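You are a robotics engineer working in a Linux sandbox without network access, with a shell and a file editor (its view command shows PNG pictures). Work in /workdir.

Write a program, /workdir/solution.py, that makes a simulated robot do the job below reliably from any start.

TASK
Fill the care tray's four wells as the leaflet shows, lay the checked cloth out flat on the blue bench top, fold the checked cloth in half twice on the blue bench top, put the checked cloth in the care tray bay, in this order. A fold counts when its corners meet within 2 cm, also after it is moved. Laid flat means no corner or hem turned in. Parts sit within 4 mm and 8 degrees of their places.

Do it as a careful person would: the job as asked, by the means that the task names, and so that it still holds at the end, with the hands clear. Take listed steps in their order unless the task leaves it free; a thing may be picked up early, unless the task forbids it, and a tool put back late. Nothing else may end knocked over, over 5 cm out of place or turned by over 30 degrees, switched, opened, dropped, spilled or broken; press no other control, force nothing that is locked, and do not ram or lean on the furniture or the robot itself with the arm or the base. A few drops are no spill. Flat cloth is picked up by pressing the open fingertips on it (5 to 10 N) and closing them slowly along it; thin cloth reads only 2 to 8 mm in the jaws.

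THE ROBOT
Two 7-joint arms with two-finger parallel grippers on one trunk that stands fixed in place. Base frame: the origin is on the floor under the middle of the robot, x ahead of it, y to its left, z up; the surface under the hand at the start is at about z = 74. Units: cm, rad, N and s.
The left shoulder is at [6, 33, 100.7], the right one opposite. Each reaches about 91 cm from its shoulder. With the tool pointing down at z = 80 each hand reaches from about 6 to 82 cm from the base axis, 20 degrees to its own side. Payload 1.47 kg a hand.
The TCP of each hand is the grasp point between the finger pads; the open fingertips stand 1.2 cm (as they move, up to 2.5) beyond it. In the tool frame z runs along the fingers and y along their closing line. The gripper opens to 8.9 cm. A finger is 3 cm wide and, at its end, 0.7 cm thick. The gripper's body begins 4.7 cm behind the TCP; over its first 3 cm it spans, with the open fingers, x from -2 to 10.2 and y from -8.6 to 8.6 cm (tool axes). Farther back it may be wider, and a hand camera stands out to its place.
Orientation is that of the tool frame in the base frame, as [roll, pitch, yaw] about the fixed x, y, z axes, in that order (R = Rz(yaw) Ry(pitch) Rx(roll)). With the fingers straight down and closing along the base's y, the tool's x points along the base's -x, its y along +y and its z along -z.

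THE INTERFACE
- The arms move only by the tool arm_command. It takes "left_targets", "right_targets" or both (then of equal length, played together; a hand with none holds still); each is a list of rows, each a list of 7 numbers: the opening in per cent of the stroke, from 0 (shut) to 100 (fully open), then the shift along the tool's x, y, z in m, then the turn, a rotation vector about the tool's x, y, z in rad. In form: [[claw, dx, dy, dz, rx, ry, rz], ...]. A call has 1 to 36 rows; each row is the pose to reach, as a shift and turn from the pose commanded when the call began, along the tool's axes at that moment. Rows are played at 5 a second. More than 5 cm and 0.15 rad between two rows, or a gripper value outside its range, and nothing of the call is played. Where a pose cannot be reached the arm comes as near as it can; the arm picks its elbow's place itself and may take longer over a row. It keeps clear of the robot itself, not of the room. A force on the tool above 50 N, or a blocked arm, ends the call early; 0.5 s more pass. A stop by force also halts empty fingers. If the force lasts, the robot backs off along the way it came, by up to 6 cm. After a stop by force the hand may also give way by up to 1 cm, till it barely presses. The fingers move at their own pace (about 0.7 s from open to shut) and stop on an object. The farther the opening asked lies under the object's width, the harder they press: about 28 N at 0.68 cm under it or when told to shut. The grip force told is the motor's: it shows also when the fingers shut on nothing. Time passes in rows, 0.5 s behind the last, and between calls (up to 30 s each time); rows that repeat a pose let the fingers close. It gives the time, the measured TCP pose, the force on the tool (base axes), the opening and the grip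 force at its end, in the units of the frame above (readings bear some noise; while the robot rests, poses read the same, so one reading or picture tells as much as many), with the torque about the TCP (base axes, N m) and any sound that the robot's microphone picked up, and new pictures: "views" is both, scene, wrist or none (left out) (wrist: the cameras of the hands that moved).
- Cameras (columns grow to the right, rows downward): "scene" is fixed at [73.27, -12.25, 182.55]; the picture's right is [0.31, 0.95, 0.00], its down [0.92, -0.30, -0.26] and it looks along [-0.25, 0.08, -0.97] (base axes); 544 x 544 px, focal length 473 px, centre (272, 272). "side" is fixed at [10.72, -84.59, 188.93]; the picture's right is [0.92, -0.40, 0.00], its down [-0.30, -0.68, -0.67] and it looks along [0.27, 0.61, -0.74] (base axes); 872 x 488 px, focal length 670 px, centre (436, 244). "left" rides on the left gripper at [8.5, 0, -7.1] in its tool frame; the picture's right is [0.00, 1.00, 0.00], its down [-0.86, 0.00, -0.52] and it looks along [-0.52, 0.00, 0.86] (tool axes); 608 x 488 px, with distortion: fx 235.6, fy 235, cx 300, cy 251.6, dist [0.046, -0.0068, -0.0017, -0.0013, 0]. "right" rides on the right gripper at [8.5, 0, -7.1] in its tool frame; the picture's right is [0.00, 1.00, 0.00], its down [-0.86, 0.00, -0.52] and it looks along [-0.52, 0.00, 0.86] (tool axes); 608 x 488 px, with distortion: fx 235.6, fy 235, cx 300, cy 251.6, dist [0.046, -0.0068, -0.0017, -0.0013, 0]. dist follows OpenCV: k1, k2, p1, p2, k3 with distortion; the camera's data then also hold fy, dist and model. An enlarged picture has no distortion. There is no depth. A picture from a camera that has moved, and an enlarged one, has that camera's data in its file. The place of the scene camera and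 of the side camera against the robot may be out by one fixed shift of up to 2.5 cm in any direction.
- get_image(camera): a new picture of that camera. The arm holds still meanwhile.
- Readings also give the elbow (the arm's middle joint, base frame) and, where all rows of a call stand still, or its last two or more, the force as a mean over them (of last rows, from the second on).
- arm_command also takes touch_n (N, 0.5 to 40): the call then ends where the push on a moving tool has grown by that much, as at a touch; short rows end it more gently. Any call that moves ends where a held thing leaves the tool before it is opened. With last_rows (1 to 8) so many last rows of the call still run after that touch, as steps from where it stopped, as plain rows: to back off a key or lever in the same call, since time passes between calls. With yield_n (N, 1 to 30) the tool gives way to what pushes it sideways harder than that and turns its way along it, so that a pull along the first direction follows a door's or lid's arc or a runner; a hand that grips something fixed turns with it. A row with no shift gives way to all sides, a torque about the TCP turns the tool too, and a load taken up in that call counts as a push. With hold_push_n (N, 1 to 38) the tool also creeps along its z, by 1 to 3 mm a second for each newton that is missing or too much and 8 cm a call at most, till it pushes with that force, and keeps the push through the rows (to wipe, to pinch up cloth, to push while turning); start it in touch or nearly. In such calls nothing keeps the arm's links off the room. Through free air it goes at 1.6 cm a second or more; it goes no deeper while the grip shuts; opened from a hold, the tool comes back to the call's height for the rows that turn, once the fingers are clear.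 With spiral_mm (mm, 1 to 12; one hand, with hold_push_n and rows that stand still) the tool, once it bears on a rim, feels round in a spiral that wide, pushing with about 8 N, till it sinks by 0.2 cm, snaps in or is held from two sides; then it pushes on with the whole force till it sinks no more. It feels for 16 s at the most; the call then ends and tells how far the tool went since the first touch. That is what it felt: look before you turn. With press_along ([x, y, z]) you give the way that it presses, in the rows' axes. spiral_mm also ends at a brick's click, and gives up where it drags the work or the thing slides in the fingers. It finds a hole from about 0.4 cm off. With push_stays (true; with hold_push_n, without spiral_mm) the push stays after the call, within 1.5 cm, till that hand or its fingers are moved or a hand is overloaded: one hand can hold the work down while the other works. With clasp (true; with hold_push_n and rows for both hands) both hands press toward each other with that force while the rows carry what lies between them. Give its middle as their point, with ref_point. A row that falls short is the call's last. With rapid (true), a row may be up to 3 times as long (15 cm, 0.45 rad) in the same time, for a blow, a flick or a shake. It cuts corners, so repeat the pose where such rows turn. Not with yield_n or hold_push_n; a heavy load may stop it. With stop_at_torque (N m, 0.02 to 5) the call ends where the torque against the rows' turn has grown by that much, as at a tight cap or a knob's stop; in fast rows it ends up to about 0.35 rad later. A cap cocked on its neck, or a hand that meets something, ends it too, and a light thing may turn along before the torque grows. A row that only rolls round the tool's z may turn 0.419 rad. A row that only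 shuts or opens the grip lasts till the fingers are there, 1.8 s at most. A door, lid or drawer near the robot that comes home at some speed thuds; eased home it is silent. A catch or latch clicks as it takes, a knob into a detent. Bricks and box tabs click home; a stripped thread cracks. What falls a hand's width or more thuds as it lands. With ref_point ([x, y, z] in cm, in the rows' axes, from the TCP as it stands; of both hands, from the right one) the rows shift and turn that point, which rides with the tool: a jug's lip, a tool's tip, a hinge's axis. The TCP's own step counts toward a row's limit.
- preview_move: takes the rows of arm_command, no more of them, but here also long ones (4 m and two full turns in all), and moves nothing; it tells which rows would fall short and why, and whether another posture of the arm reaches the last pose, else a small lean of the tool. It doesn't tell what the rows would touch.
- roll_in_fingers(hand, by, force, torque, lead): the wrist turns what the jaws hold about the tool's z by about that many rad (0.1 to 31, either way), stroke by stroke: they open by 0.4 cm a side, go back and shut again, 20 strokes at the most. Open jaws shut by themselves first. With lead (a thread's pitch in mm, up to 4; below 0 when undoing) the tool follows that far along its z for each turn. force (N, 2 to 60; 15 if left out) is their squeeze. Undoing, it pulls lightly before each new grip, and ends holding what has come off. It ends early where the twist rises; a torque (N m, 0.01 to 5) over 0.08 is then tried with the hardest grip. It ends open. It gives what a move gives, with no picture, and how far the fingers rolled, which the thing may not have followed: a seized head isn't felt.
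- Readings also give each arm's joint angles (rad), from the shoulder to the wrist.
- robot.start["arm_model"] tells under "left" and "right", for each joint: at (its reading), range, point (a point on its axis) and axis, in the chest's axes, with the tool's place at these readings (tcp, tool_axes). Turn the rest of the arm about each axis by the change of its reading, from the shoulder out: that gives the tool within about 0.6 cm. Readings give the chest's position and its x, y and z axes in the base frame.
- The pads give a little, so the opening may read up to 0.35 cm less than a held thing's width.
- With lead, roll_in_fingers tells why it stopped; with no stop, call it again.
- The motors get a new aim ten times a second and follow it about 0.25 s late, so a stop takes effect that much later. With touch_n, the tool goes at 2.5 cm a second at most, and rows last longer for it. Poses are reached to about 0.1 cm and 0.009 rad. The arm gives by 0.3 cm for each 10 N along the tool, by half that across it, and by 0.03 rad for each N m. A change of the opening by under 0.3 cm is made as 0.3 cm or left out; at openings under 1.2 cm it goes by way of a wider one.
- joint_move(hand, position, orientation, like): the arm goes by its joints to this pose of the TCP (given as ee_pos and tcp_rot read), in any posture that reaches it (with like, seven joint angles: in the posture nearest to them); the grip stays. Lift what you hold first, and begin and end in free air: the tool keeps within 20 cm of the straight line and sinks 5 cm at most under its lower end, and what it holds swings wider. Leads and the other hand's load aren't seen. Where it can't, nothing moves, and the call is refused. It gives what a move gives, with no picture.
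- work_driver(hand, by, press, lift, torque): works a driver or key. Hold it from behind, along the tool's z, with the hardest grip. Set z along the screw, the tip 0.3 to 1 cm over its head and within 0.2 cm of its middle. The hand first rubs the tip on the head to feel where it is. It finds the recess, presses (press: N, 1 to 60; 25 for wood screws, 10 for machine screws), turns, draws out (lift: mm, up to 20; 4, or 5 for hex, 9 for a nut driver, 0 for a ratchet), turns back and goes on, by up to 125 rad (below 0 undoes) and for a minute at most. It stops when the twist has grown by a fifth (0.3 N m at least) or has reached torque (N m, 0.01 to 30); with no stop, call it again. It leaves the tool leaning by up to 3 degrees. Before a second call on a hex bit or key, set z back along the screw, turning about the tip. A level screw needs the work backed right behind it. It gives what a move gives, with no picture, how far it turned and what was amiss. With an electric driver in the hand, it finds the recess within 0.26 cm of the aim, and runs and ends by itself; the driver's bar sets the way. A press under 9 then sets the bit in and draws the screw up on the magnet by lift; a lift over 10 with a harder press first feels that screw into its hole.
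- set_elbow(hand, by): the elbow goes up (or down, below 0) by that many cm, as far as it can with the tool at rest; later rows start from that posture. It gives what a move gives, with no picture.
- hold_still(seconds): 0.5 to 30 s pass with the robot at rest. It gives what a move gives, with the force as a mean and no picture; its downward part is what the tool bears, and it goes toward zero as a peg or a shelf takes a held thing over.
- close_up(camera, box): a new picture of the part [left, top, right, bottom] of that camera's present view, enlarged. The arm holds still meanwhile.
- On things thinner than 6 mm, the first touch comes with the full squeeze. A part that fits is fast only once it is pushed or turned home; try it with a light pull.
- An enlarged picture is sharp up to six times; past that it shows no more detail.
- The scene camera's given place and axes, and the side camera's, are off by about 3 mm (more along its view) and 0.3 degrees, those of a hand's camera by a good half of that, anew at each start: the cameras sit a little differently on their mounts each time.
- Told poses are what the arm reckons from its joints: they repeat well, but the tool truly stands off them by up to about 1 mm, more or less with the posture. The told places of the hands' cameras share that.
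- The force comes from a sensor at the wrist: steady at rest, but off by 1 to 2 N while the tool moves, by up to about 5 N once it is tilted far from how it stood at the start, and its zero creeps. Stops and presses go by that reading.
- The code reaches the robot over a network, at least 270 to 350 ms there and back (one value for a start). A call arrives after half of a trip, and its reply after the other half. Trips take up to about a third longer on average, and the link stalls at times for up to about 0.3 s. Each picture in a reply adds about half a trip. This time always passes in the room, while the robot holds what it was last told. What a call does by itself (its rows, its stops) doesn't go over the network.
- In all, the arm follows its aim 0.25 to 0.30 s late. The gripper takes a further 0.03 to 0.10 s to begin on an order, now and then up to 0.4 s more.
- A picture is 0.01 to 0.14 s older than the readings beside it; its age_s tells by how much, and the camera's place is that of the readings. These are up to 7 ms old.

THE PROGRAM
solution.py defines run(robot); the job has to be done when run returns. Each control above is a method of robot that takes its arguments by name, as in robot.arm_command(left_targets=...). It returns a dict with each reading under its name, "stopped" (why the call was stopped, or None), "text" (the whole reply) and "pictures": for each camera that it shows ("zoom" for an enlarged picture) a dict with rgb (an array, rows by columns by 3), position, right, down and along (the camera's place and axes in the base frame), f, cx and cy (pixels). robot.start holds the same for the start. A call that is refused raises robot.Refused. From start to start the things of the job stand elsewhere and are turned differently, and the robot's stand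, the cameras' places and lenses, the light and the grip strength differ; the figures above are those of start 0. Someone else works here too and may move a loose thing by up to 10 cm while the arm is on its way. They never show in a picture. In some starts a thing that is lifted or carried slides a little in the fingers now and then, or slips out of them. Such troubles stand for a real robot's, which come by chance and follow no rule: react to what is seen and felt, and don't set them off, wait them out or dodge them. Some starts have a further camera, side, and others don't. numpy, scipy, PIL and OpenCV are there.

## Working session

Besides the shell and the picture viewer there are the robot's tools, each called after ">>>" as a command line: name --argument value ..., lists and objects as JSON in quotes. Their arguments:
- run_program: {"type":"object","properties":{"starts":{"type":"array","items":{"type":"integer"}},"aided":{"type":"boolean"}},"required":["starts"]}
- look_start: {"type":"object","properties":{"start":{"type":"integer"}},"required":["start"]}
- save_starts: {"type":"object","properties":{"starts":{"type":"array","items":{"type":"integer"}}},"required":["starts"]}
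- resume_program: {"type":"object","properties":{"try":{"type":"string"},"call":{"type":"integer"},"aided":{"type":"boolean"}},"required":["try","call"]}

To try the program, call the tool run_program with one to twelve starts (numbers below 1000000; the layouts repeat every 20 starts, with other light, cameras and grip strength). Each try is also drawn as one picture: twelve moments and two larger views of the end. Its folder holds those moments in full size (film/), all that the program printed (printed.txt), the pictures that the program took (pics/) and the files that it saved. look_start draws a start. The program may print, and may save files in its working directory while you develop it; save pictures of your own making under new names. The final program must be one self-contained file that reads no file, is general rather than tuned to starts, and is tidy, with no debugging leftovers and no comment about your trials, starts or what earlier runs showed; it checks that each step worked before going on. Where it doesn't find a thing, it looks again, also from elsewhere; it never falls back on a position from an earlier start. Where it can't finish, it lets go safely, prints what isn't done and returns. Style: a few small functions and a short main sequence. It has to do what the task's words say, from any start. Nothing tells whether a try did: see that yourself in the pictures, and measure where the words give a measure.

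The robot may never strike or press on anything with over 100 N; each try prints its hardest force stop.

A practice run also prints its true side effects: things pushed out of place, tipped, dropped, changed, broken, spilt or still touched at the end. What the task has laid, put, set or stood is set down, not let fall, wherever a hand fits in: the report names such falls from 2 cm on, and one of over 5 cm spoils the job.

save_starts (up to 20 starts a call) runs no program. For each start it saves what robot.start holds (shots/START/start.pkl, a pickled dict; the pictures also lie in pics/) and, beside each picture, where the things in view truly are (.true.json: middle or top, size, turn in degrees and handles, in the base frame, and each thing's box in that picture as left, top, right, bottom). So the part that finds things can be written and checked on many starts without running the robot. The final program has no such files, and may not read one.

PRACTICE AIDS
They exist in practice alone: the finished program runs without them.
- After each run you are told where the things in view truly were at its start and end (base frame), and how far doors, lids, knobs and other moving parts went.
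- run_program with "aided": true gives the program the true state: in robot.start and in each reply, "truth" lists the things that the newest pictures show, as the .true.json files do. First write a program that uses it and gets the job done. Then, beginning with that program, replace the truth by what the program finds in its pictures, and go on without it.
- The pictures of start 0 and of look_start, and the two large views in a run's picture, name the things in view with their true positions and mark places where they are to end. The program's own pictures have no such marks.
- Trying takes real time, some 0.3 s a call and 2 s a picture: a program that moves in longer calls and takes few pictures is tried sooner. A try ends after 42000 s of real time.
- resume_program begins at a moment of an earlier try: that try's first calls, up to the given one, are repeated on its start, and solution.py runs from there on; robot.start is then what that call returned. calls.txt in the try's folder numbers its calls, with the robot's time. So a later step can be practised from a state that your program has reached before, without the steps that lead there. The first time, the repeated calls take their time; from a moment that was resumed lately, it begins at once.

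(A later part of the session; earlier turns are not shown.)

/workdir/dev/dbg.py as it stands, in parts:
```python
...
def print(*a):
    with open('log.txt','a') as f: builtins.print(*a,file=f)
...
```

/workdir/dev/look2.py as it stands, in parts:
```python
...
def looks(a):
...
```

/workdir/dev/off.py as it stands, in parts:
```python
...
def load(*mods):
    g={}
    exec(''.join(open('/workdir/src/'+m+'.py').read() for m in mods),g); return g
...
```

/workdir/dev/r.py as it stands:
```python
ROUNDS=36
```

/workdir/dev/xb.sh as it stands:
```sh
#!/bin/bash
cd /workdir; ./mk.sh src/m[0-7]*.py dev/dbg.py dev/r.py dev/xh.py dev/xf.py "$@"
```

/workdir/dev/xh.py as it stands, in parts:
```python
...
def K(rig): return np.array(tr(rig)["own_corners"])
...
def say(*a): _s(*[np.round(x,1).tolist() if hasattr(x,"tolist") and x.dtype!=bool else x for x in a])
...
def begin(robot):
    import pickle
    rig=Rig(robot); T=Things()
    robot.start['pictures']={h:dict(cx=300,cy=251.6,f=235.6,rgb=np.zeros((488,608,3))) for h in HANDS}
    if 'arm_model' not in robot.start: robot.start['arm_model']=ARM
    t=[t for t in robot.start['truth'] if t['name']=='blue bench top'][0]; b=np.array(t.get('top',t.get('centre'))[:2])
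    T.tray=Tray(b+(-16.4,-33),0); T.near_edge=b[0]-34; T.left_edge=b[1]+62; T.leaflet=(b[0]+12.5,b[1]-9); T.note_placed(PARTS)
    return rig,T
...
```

```bash
cd /workdir && cp solution.py final_108.py && cat dev/xh.py dev/xf.py && cat > dev/x42.py <<'E'
def run(robot):
    rig,T=begin(robot); T.cloth=K(rig)[:,:2].mean(0); say('after fold 1',K(rig).tolist())
E
dev/xb.sh dev/x42.py
```

```text
ROUNDS=10
def K(rig): return np.array(tr(rig)["own_corners"])
np.set_printoptions(linewidth=200,suppress=True); _s=say
def say(*a): _s(*[np.round(x,1).tolist() if hasattr(x,"tolist") and x.dtype!=bool else x for x in a])
def peek(rig,h,box=(170,170,430,370)): rig.call('close_up',camera=h,box=list(box))
def begin(robot):
    import pickle
    rig=Rig(robot); T=Things()
    robot.start['pictures']={h:dict(cx=300,cy=251.6,f=235.6,rgb=np.zeros((488,608,3))) for h in HANDS}
    if 'arm_model' not in robot.start: robot.start['arm_model']=ARM
    t=[t for t in robot.start['truth'] if t['name']=='blue bench top'][0]; b=np.array(t.get('top',t.get('centre'))[:2])
    T.tray=Tray(b+(-16.4,-33),0); T.near_edge=b[0]-34; T.left_edge=b[1]+62; T.leaflet=(b[0]+12.5,b[1]-9); T.note_placed(PARTS)
    return rig,T
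ARM={'left': {'at': [0.69551, -0.24819, -0.24295, 2.03872, -0.06091, 1.34425, -2.66826], 'range': [[-3.05433, 3.05433], [-2.02458, 2.05949], [-3.05433, 3.05433], [-0.05236, 3.15905], [-3.05433, 3.05433], [-1.65806, 3.10669], [-3.05433, 3.05433]], 'point': [[6.0, 33.0, 0.0], [6.0, 33.0, 0.0], [0.47, 37.61, 28.4], [5.07, 35.42, 29.65], [36.54, 19.83, 29.51], [36.54, 19.83, 29.51], [43.31, 16.36, 19.81]], 'axis': [[0.0, 0.0, -1.0], [0.6408, 0.7677, 0.0], [0.1886, -0.1574, -0.9694], [0.443, 0.8946, -0.0591], [-0.8673, 0.4443, 0.2244], [0.456, 0.89, 0.0002], [-0.0002, -0.0001, 1.0]], 'slides': [False, False, False, False, False, False, False], 'tcp': [43.31, 16.36, 4.83], 'tool_axes': [[-1.0, 0.0001, -0.0002], [0.0001, 1.0, 0.0001], [0.0002, 0.0001, -1.0]]}, 'right': {'at': [1.44443, -0.39863, -0.86272, 2.06106, -0.30683, 1.35734, -2.45201], 'range': [[-3.05433, 3.05433], [-2.02458, 2.05949], [-3.05433, 3.05433], [-0.05236, 3.15905], [-3.05433, 3.05433], [-1.65806, 3.10669], [-3.05433, 3.05433]], 'point': [[6.0, -33.0, 0.0], [6.0, -33.0, 0.0], [4.57, -44.28, 27.0], [8.92, -41.66, 28.33], [37.45, -21.19, 28.31], [37.45, -21.19, 28.31], [43.32, -16.35, 18.62]], 'axis': [[0.0, 0.0, 1.0], [-0.992, 0.126, 0.0], [-0.0489, -0.385, 0.9216], [-0.557, 0.7764, 0.2948], [0.7544, 0.6215, -0.2113], [-0.6359, 0.7718, -0.0005], [0.0007, 0.0, -1.0]], 'slides': [False, False, False, False, False, False, False], 'tcp': [43.33, -16.35, 3.64], 'tool_axes': [[-1.0, 0.0004, -0.0007], [0.0004, 1.0, 0.0], [0.0007, 0.0, -1.0]]}}
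ROUNDS=30
G={}
def setup(robot):
    rig,T=begin(robot); k=K(rig); t=tr(rig); mid=np.array(t.get('centre',t.get('top'))[:2])
    T.cloth=mid; cloth=look_at_cloth(rig,T); k=K(rig)
    side=angle_of(cloth.centre-k[:,:2].mean(0))
    G.update(rig=rig,T=T,k0=k,cloth=cloth,side=side)
    return rig,T,cloth,side
def order(plan):
    k=G['k0']; (first,c),(second,h)=((hand,w[ONTO]) for hand,w in plan.ways.items())
    G['out']=out=unit(h[:2]-c[:2]); G['mid']=h[:2]
    turn=plan.ways[second][-1,3]-h[3]; lead=heading(plan.direction-turn); G['lead']=turned(out,90)*np.sign(turned(out,90)@lead)
    a=(k[:,:2]-h[:2])@G['lead']; low=list(np.argsort(-a)[:2]); up=list(np.argsort(a)[:2])
    G['low'],G['up']=low,up
def flat_state(tag):
    k=K(G['rig']); o=G['low']+G['up']; say(tag,np.abs((k[o,:2]-G['mid'])@G['lead']),(k[o,:2]-G['mid'])@G['out'],k[o,2]-74)
def fin_state(tag,plan):
    k=K(G['rig']); o=G['low']+G['up']; r=np.c_[turned(k[:,:2]-plan.middle,-plan.direction),k[:,2]-74][o]
    say(tag,r[:,0]-r[:,0].min(),r[:,1]-r[:,1].mean(),r[:,2],np.round(mism(k)[1],1))
def cc(rig,tag=''):
    k=K(rig); o=G['low']+G['up']; say('\n'+tag,k[o,2]-k[o,2].min(),round(k[o,2].min()-74,1))
def trial(robot,take,jitter=(0,0,0,0)):
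    global pinch_doubled
    rig,T,cloth,side=setup(robot)
    plan=first_possible(rig,second_fold_plans(T,cloth,side)); order(plan)
    for (hand,way),j in zip(plan.ways.items(),(jitter[:2],jitter[2:])): way[:UP+1,:2]+=j[0]*G['lead']+j[1]*G['out']
    flat_state('start')
    pinch_doubled=take
    ok=relay(rig,T,plan); fin_state('\nlaid %s'%ok,plan)
    return rig,T,plan
def pairs(tag):
    rig=G['rig']; k=K(rig); c=np.mean([rig.at(h)[:3] for h in HANDS],axis=0); o=G['low']+G['up']
    a,b=(rig.at(h)[:3] for h in G['hands']); u=unit(b-a); r=k[o]-[0,0,74]-b; al=r@u; d=np.linalg.norm(r-np.outer(al,u),axis=1)
    say('\n'+tag,d,al,round(rig.opening(G['hands'][1]),2),np.round(rig.now[G['hands'][1]+'_force'],1))
def widen(W,hand,out,by,down):
    w=W[hand]
    for i in range(UP,len(w)):
        w[i,:2]+=by*turned(out,w[i,3]-w[ONTO,3]); w[i,2]=max(w[i,2]-down,0.8)
```

>>> resume_program --try "108_start162" --call 207 --aided true

```text
start 162: the program ran to its end; ended at 500 s after 0 calls; force stops 0; side effects: none; picture: runs/109_start162/film.png
truly, at the start (base frame, cm): flax oil bottle middle [59.7, -39.8, 78.9], turned 18.0 degrees; wax tin middle [56.9, 8.3, 75.7], turned 19.0 degrees; scouring salt jar middle [65.5, -24.8, 77.5], turned 177.0 degrees; pot brush middle [59.8, -3.4, 77.5], turned -91.0 degrees; checked cloth middle [58.6, 44.3, 75.7], its own corners [[53.2, 51.0, 74.1], [46.3, 44.6, 75.2], [68.2, 44.4, 74.1], [64.5, 54.7, 74.1]], 28% lying open; blue bench top top [63.0, 10.0, 74.0], turned -90.0 degrees; care tray bay top [43.5, -23.0, 74.6], turned -90.0 degrees; care tray middle [46.6, -23.0, 75.4], turned -90.0 degrees
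truly, at the end (base frame, cm): flax oil bottle middle [57.5, -14.8, 80.3], turned 14.0 degrees; wax tin middle [57.5, -20.4, 77.1], turned -81.0 degrees; scouring salt jar middle [57.5, -25.8, 78.9], turned -121.0 degrees; pot brush middle [57.5, -31.2, 78.9], turned -150.0 degrees; checked cloth middle [51.9, 17.4, 74.3], its own corners [[41.0, 2.4, 74.1], [41.5, 2.2, 74.2], [70.6, 18.9, 74.1], [68.1, 19.7, 74.1]], 52% lying open; blue bench top top [63.0, 10.0, 74.0], turned -90.0 degrees; care tray bay top [43.5, -23.0, 74.6], turned -90.0 degrees
after fold 1 [[41.0, 2.4, 74.1], [41.5, 2.2, 74.2], [70.6, 18.9, 74.1], [68.1, 19.7, 74.1]];
```

```bash
cd /workdir && cat dev/look1.py && cat > dev/t_pre.py <<'E'
import glob,pickle,numpy as np
np.set_printoptions(suppress=True,linewidth=200)
for f in sorted(glob.glob('/workdir/runs/*/looks.pkl')):
    r=f.split('/')[-2]
    if int(r[:3]) not in (64,84,96,103,107,105,106): continue
    L=pickle.load(open(f,'rb'))
    for i in range(len(L)-1):
        k,k1=L[i]['true'],L[i+1]['true']
        d=lambda k,a,b: np.linalg.norm(k[a]-k[b])
        if min(d(k,0,2),d(k,1,3))>42:
            for prs in (((0,1),(2,3)),((2,1),(0,3))):
                m=[d(k1,*p) for p in prs]
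                if max(m)<7:
                    m2=None
                    for l in L[i+2:i+4]:
                        q=l['true']; mm=max(d(q,a,b) for a in range(4) for b in range(a))
                        if mm<7: m2=round(mm,1); z2=(q[:,2]-74).round(1); break
                    print(r.replace('_start','_')+':%d'%L[i]['call'],'z',(k[:,2]-74).round(1),'diag %.1f %.1f'%(d(k,0,2),d(k,1,3)),'f1',np.round(m,1),(k1[:,2]-74).round(1),'f2',m2, z2 if m2 else '')
E
python3 dev/t_pre.py
```

```text
import sys; sys.path.insert(0,'/workdir/dev')
from t_cloth import *
def mk(d):
    v=View.__new__(View); v.__dict__.update(d); v.rgb=v.rgb.astype(np.float32); return v
def get(a):
    r,c=a.split(':'); r=r.replace('_','_start')
    return [l for l in pickle.load(open(f'/workdir/runs/{r}/looks.pkl','rb')) if l['call']==int(c)][0]
if __name__=='__main__':
    ims=[]; cols=int(sys.argv[1]); w=int(sys.argv[2])
    for a in sys.argv[3:]:
        l=get(a); ims.append(draw(mk(l['pic']),np.array(l['centre']),23,a,l['true'],l.get('tray',((0,-200),0))))
    sheet(ims,cols,w)
064_80:194 z [0.1 0.1 0.1 0.1] diag 47.7 47.4 f1 [0.2 0.3] [0.6 0.5 0.1 0.2] f2 1.9 [1.1 0.9 0.2 0.2]
064_81:230 z [0.1 0.1 0.1 0.1] diag 47.7 47.4 f1 [0.5 0.7] [0.1 0.1 0.3 0.4] f2 None 
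064_81:420 z [0.6 0.1 0.2 0.2] diag 47.7 47.1 f1 [2.8 0.9] [0.1 0.1 0.2 0.6] f2 None 
064_82:194 z [0.1 0.5 0.1 0.2] diag 47.7 47.1 f1 [0.4 0.6] [0.1 0.1 0.2 0.4] f2 1.9 [0.1 0.3 0.4 0.1]
064_83:224 z [0.1 0.1 0.2 0.2] diag 47.7 47.7 f1 [0.2 0.2] [0.3 0.2 0.1 0.1] f2 1.8 [0.7 0.1 0.2 0.4]
064_84:230 z [0.3 0.1 0.2 0.1] diag 47.7 47.2 f1 [0.7 0.7] [0.3 0.5 0.1 0.1] f2 1.7 [0.1 0.8 0.6 0.2]
064_84:453 z [0.1 0.1 0.8 0.2] diag 47.7 47.3 f1 [0.4 0.2] [0.3 0.1 0.1 0.3] f2 None 
064_85:207 z [0.1 0.1 0.2 0.1] diag 47.4 47.2 f1 [0.6 0.5] [0.1 0.1 1.  0.7] f2 2.1 [0.2 0.1 1.4 1. ]
064_86:347 z [0.1 0.1 0.1 0.1] diag 47.8 46.3 f1 [0.7 1.1] [0.1 0.2 0.1 0.2] f2 3.4 [0.3 0.3 0.5 0.1]
064_87:187 z [0.1 0.1 0.1 0.1] diag 47.2 47.7 f1 [0.6 0.2] [0.1 0.1 0.2 0.1] f2 1.4 [0.1 0.1 0.3 0.2]
064_89:152 z [0.1 0.7 0.2 0.2] diag 47.5 47.5 f1 [0.5 0.4] [0.5 0.1 0.1 0.3] f2 1.6 [0.7 0.1 0.1 0.1]
064_89:368 z [0.1 2.  1.2 0.2] diag 47.4 45.3 f1 [2.5 1.2] [0.6 2.1 1.  0.1] f2 None 
064_90:466 z [0.1 0.1 0.4 0.2] diag 47.8 47.2 f1 [0.3 0.7] [0.1 0.3 0.6 0.1] f2 2.1 [0.1 0.1 0.7 0.2]
064_91:154 z [0.1 0.1 0.1 0.1] diag 47.5 47.7 f1 [0.4 1.4] [0.1 0.1 0.3 0.2] f2 2.2 [0.1 0.3 0.5 0.1]
084_101:287 z [1.1 0.1 1.4 0.8] diag 47.0 45.5 f1 [0.7 1.6] [0.1 0.3 1.6 0.1] f2 2.2 [0.5 0.3 2.  0.6]
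084_102:250 z [0.1 0.7 0.1 0.1] diag 47.3 47.4 f1 [0.4 0.3] [0.2 0.1 0.1 0.1] f2 1.6 [0.1 0.2 0.4 0.6]
084_102:483 z [0.4 0.1 0.4 1.2] diag 47.6 46.6 f1 [0.3 1.3] [0.8 0.6 0.1 1.3] f2 5.6 [0.7 0.6 0.7 0.1]
084_103:185 z [0.1 0.1 0.3 0.1] diag 47.8 47.5 f1 [0.2 0.4] [0.3 0.3 0.1 0.1] f2 2.2 [0.4 0.1 0.1 0.2]
084_92:132 z [0.1 0.3 0.1 0.1] diag 47.5 47.2 f1 [0.5 0.6] [0.3 0.1 0.1 0.1] f2 3.5 [1.4 0.3 0.1 0.7]
084_93:284 z [0.2 1.3 0.1 0.1] diag 47.7 46.3 f1 [3.1 0.7] [0.1 0.1 0.1 0.1] f2 None 
084_93:514 z [0.1 0.9 0.7 0.1] diag 47.9 46.5 f1 [1.7 0.7] [0.5 1.2 0.1 0.2] f2 None 
084_94:181 z [0.5 0.1 0.5 0.1] diag 47.4 47.5 f1 [0.6 0.3] [0.5 0.1 0.1 0.3] f2 1.5 [0.1 0.1 0.2 0.6]
084_95:242 z [0.1 0.1 0.1 0.1] diag 47.0 46.3 f1 [0.6 0.4] [0.7 0.6 0.3 0.1] f2 5.6 [1.  0.4 0.7 0.1]
084_95:421 z [0.1 0.2 0.1 0.1] diag 47.7 46.9 f1 [0.9 0.5] [0.7 0.3 0.1 0.5] f2 2.8 [0.4 0.1 0.1 1.2]
084_96:188 z [0.1 0.1 0.1 0.2] diag 47.6 47.4 f1 [0.5 0.6] [1.  0.7 0.1 0.3] f2 2.9 [0.4 1.1 0.1 0.1]
084_96:341 z [0.4 0.1 0.1 0.1] diag 47.9 46.8 f1 [1.  0.9] [0.1 0.7 1.  0.1] f2 4.6 [0.1 0.1 0.1 0.3]
084_97:158 z [0.1 0.5 0.1 0.1] diag 47.3 47.4 f1 [0.6 0.2] [0.3 0.6 0.1 0.1] f2 1.8 [0.1 0.6 0.1 0.3]
084_98:194 z [0.1 0.1 0.1 0.1] diag 47.7 47.4 f1 [0.4 0.3] [0.9 0.2 0.1 0.7] f2 3.4 [0.1 0.1 0.1 0.7]
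084_99:152 z [0.1 0.1 0.2 0.1] diag 47.7 47.5 f1 [0.4 0.6] [0.1 0.3 0.4 0.1] f2 1.5 [0.2 0.5 0.1 0.1]
096_105:185 z [0.1 0.5 0.5 0.8] diag 47.2 46.9 f1 [0.5 1. ] [0.3 0.1 0.1 1. ] f2 1.4 [0.8 0.3 0.3 0.1]
096_106:149 z [0.1 0.1 0.1 0.2] diag 47.8 47.3 f1 [0.6 0.3] [0.4 0.1 0.2 0.6] f2 1.2 [0.1 0.3 0.4 0.1]
096_107:170 z [0.1 0.1 0.3 0.1] diag 47.2 47.8 f1 [0.3 0.3] [0.3 0.1 0.1 0.3] f2 0.8 [0.1 0.1 0.3 0.6]
096_108:225 z [0.1 0.1 0.1 0.1] diag 47.8 47.2 f1 [0.5 0.3] [0.1 0.1 0.2 0.1] f2 1.9 [0.1 0.2 0.7 0.4]
096_109:280 z [0.1 0.1 0.1 0.2] diag 46.8 47.5 f1 [0.2 0.3] [0.2 0.1 0.1 0.3] f2 5.7 [0.5 0.4 0.1 0.6]
096_109:458 z [0.1 1.2 0.1 1.5] diag 47.7 45.5 f1 [1.3 0.2] [0.2 1.5 0.5 0.1] f2 4.0 [1.  0.1 0.1 0.1]
096_110:265 z [0.1 0.1 0.4 0.1] diag 47.6 47.0 f1 [0.8 0.5] [0.1 0.1 0.1 0.1] f2 1.4 [0.2 0.1 0.1 0.7]
096_111:155 z [0.1 0.1 0.1 0.1] diag 47.6 47.6 f1 [0.4 0.3] [0.1 0.1 0.3 0.3] f2 1.6 [0.4 0.1 0.1 0.6]
096_112:150 z [0.1 0.1 0.1 0.1] diag 47.2 47.7 f1 [0.3 0.2] [0.3 0.2 0.1 0.1] f2 0.9 [0.1 0.6 0.4 0.2]
096_113:347 z [0.1 0.1 0.4 0.1] diag 47.2 47.5 f1 [0.3 0.4] [0.1 0.3 1.1 0.8] f2 2.0 [0.3 0.1 1.4 1. ]
096_116:268 z [0.1 0.1 0.1 0.1] diag 47.7 47.3 f1 [0.6 0.7] [0.3 0.2 0.2 0.1] f2 3.0 [0.1 0.6 0.9 0.2]
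096_116:389 z [0.1 0.1 1.5 0.1] diag 46.7 47.1 f1 [0.7 1.3] [0.1 0.2 1.9 0.6] f2 1.9 [0.4 0.6 0.1 0.1]
096_118:213 z [0.2 0.1 0.4 0.3] diag 47.5 47.4 f1 [0.4 1. ] [0.1 0.3 0.6 0.4] f2 5.2 [0.3 0.1 0.3 0.1]
096_118:392 z [0.2 0.1 0.1 0.1] diag 47.6 47.3 f1 [0.6 0.7] [1.2 0.8 0.1 0.3] f2 5.1 [0.1 0.1 0.1 0.1]
103_114:181 z [0.6 0.1 0.1 0.2] diag 47.8 47.4 f1 [0.4 0.8] [0.9 0.1 0.1 0.1] f2 1.6 [1.1 0.1 0.2 0.4]
103_115:185 z [0.6 0.1 0.1 0.1] diag 47.4 47.6 f1 [0.3 0.6] [1.2 0.2 0.1 0.8] f2 0.9 [0.1 0.5 0.2 0.1]
103_117:179 z [0.1 0.1 0.3 0.5] diag 46.8 47.5 f1 [0.2 0.2] [0.2 0.2 0.1 0.1] f2 1.0 [0.1 0.4 0.3 0.2]
103_119:172 z [0.4 0.1 0.1 0.1] diag 47.7 47.6 f1 [0.5 0.1] [0.5 0.1 0.1 0.2] f2 1.4 [1.  0.5 0.3 0.1]
103_120:151 z [0.1 1.  0.3 0.1] diag 47.5 47.2 f1 [1.2 0.3] [0.3 1.2 0.1 0.1] f2 1.6 [0.1 1.5 0.2 0.1]
103_121:168 z [0.1 0.1 0.1 0.2] diag 47.3 47.4 f1 [0.4 0.3] [0.2 0.1 0.1 0.4] f2 1.3 [0.7 0.5 0.2 0.1]
103_122:190 z [0.1 0.1 0.1 1. ] diag 47.5 47.0 f1 [0.3 1.1] [0.1 0.1 0.2 1.2] f2 1.4 [0.2 0.4 0.5 0.1]
103_123:302 z [0.4 1.  0.1 0.1] diag 47.7 47.1 f1 [1.5 0.6] [0.5 1.2 0.1 0.1] f2 2.4 [0.1 1.7 0.6 0.1]
103_124:252 z [0.1 0.1 0.5 0.1] diag 47.5 47.3 f1 [0.4 0.7] [0.9 0.4 0.1 0.5] f2 1.0 [0.1 0.7 0.5 0.1]
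103_136:160 z [0.1 0.3 0.1 0.1] diag 47.2 47.7 f1 [4.  1.7] [0.3 0.2 0.1 0.1] f2 None 
103_136:221 z [0.1 0.3 0.1 0.1] diag 47.6 47.0 f1 [0.4 0.5] [0.3 0.5 0.3 0.1] f2 None 
103_136:330 z [0.1 0.3 0.1 0.1] diag 47.6 47.5 f1 [0.4 0.3] [0.2 0.5 0.8 0.6] f2 None 
103_136:390 z [0.1 0.1 0.1 0.1] diag 47.6 47.4 f1 [0.3 0.4] [0.1 0.3 1.1 0.9] f2 None 
103_138:160 z [0.1 0.2 0.6 0.2] diag 46.7 47.5 f1 [0.5 0.7] [0.3 0.1 0.1 0.4] f2 1.9 [0.1 0.1 0.3 0.9]
103_138:372 z [0.3 0.2 0.1 0.1] diag 47.9 47.0 f1 [0.7 0.9] [0.1 0.1 0.2 0.8] f2 2.6 [0.1 0.4 0.1 0.6]
105_149:2 z [0.2 0.1 0.1 2. ] diag 47.7 46.2 f1 [0.4 2.7] [0.1 0.1 0.3 2.2] f2 2.9 [0.3 0.1 0.1 2.5]
106_149:2 z [0.2 0.1 0.1 2. ] diag 47.7 46.2 f1 [0.4 2.6] [0.1 0.1 0.3 2.2] f2 3.4 [0.1 0.1 0.1 2.6]
107_125:186 z [0.1 0.5 0.2 0.1] diag 47.7 47.0 f1 [0.8 0.4] [0.1 0.1 0.5 0.3] f2 4.6 [0.1 0.3 0.1 0.4]
107_125:309 z [0.1 0.5 0.1 0.1] diag 47.3 46.9 f1 [0.7 0.2] [0.1 0.7 0.3 0.1] f2 1.2 [0.3 0.1 0.5 0.5]
107_128:151 z [0.1 0.7 0.1 0.1] diag 47.1 46.8 f1 [0.4 0.6] [0.2 0.1 0.1 0.3] f2 1.3 [0.1 0.2 0.3 0.3]
107_128:332 z [0.1 0.1 0.1 0.9] diag 47.2 46.5 f1 [1.3 0.5] [0.2 0.4 0.2 0.1] f2 1.3 [0.8 0.9 0.1 0.6]
107_130:170 z [0.1 0.3 0.1 0.6] diag 47.7 47.1 f1 [0.7 0.4] [0.1 0.6 0.2 0.1] f2 1.7 [0.2 0.1 0.5 0.3]
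107_152:174 z [0.1 0.1 0.1 0.3] diag 47.8 47.1 f1 [0.6 1. ] [0.1 0.1 0.3 0.4] f2 1.3 [0.4 0.3 0.1 0.6]
107_152:331 z [0.2 0.5 0.1 0.1] diag 47.8 46.8 f1 [0.8 0.9] [0.3 0.1 0.4 0.3] f2 1.6 [0.1 0.1 0.5 0.6]
107_153:190 z [0.5 0.1 0.5 1.2] diag 47.5 47.2 f1 [0.5 1.6] [0.6 0.2 0.1 1.6] f2 1.5 [1.  0.6 0.4 0.1]
107_154:176 z [0.1 0.1 0.4 0.1] diag 47.3 47.6 f1 [0.5 0.3] [0.3 0.1 0.1 0.2] f2 1.4 [0.1 0.1 0.1 0.4]
107_155:152 z [0.4 0.1 0.2 0.1] diag 47.4 47.7 f1 [0.6 0.4] [0.7 0.1 0.1 0.3] f2 None 
107_155:433 z [0.1 0.3 0.1 1. ] diag 47.8 47.3 f1 [0.6 1.1] [0.3 0.1 0.3 1.3] f2 1.3 [0.1 0.2 0.3 0.1]
107_156:153 z [0.2 0.3 0.1 0.8] diag 47.0 47.1 f1 [0.5 0.9] [0.3 0.1 0.1 1. ] f2 1.8 [0.5 0.3 0.2 0.1]
107_157:178 z [0.1 0.5 0.1 0.1] diag 47.4 46.7 f1 [2.9 0.3] [0.1 0.7 0.3 0.1] f2 1.3 [0.2 1.1 0.1 0.1]
107_158:185 z [0.1 0.1 0.1 0.8] diag 44.8 47.2 f1 [0.5 0.2] [0.2 0.1 0.1 0.1] f2 1.9 [0.3 0.1 0.1 0.1]
107_158:359 z [0.3 0.3 0.1 1.7] diag 47.8 46.2 f1 [0.6 2.9] [0.7 0.6 0.4 0.1] f2 None 
107_158:514 z [0.4 0.3 0.1 1.2] diag 48.0 45.6 f1 [1.2 1. ] [0.5 0.6 0.2 0.1] f2 None 
107_159:251 z [1.  0.1 0.1 0.8] diag 47.6 47.3 f1 [1.1 0.9] [1.2 0.1 0.1 0.9] f2 1.6 [1.4 0.3 0.1 0.1]
107_178:160 z [0.3 0.1 0.1 0.1] diag 47.7 47.4 f1 [0.2 0.2] [0.1 0.1 0.3 0.2] f2 1.7 [0.3 0.4 0.6 0.1]
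```

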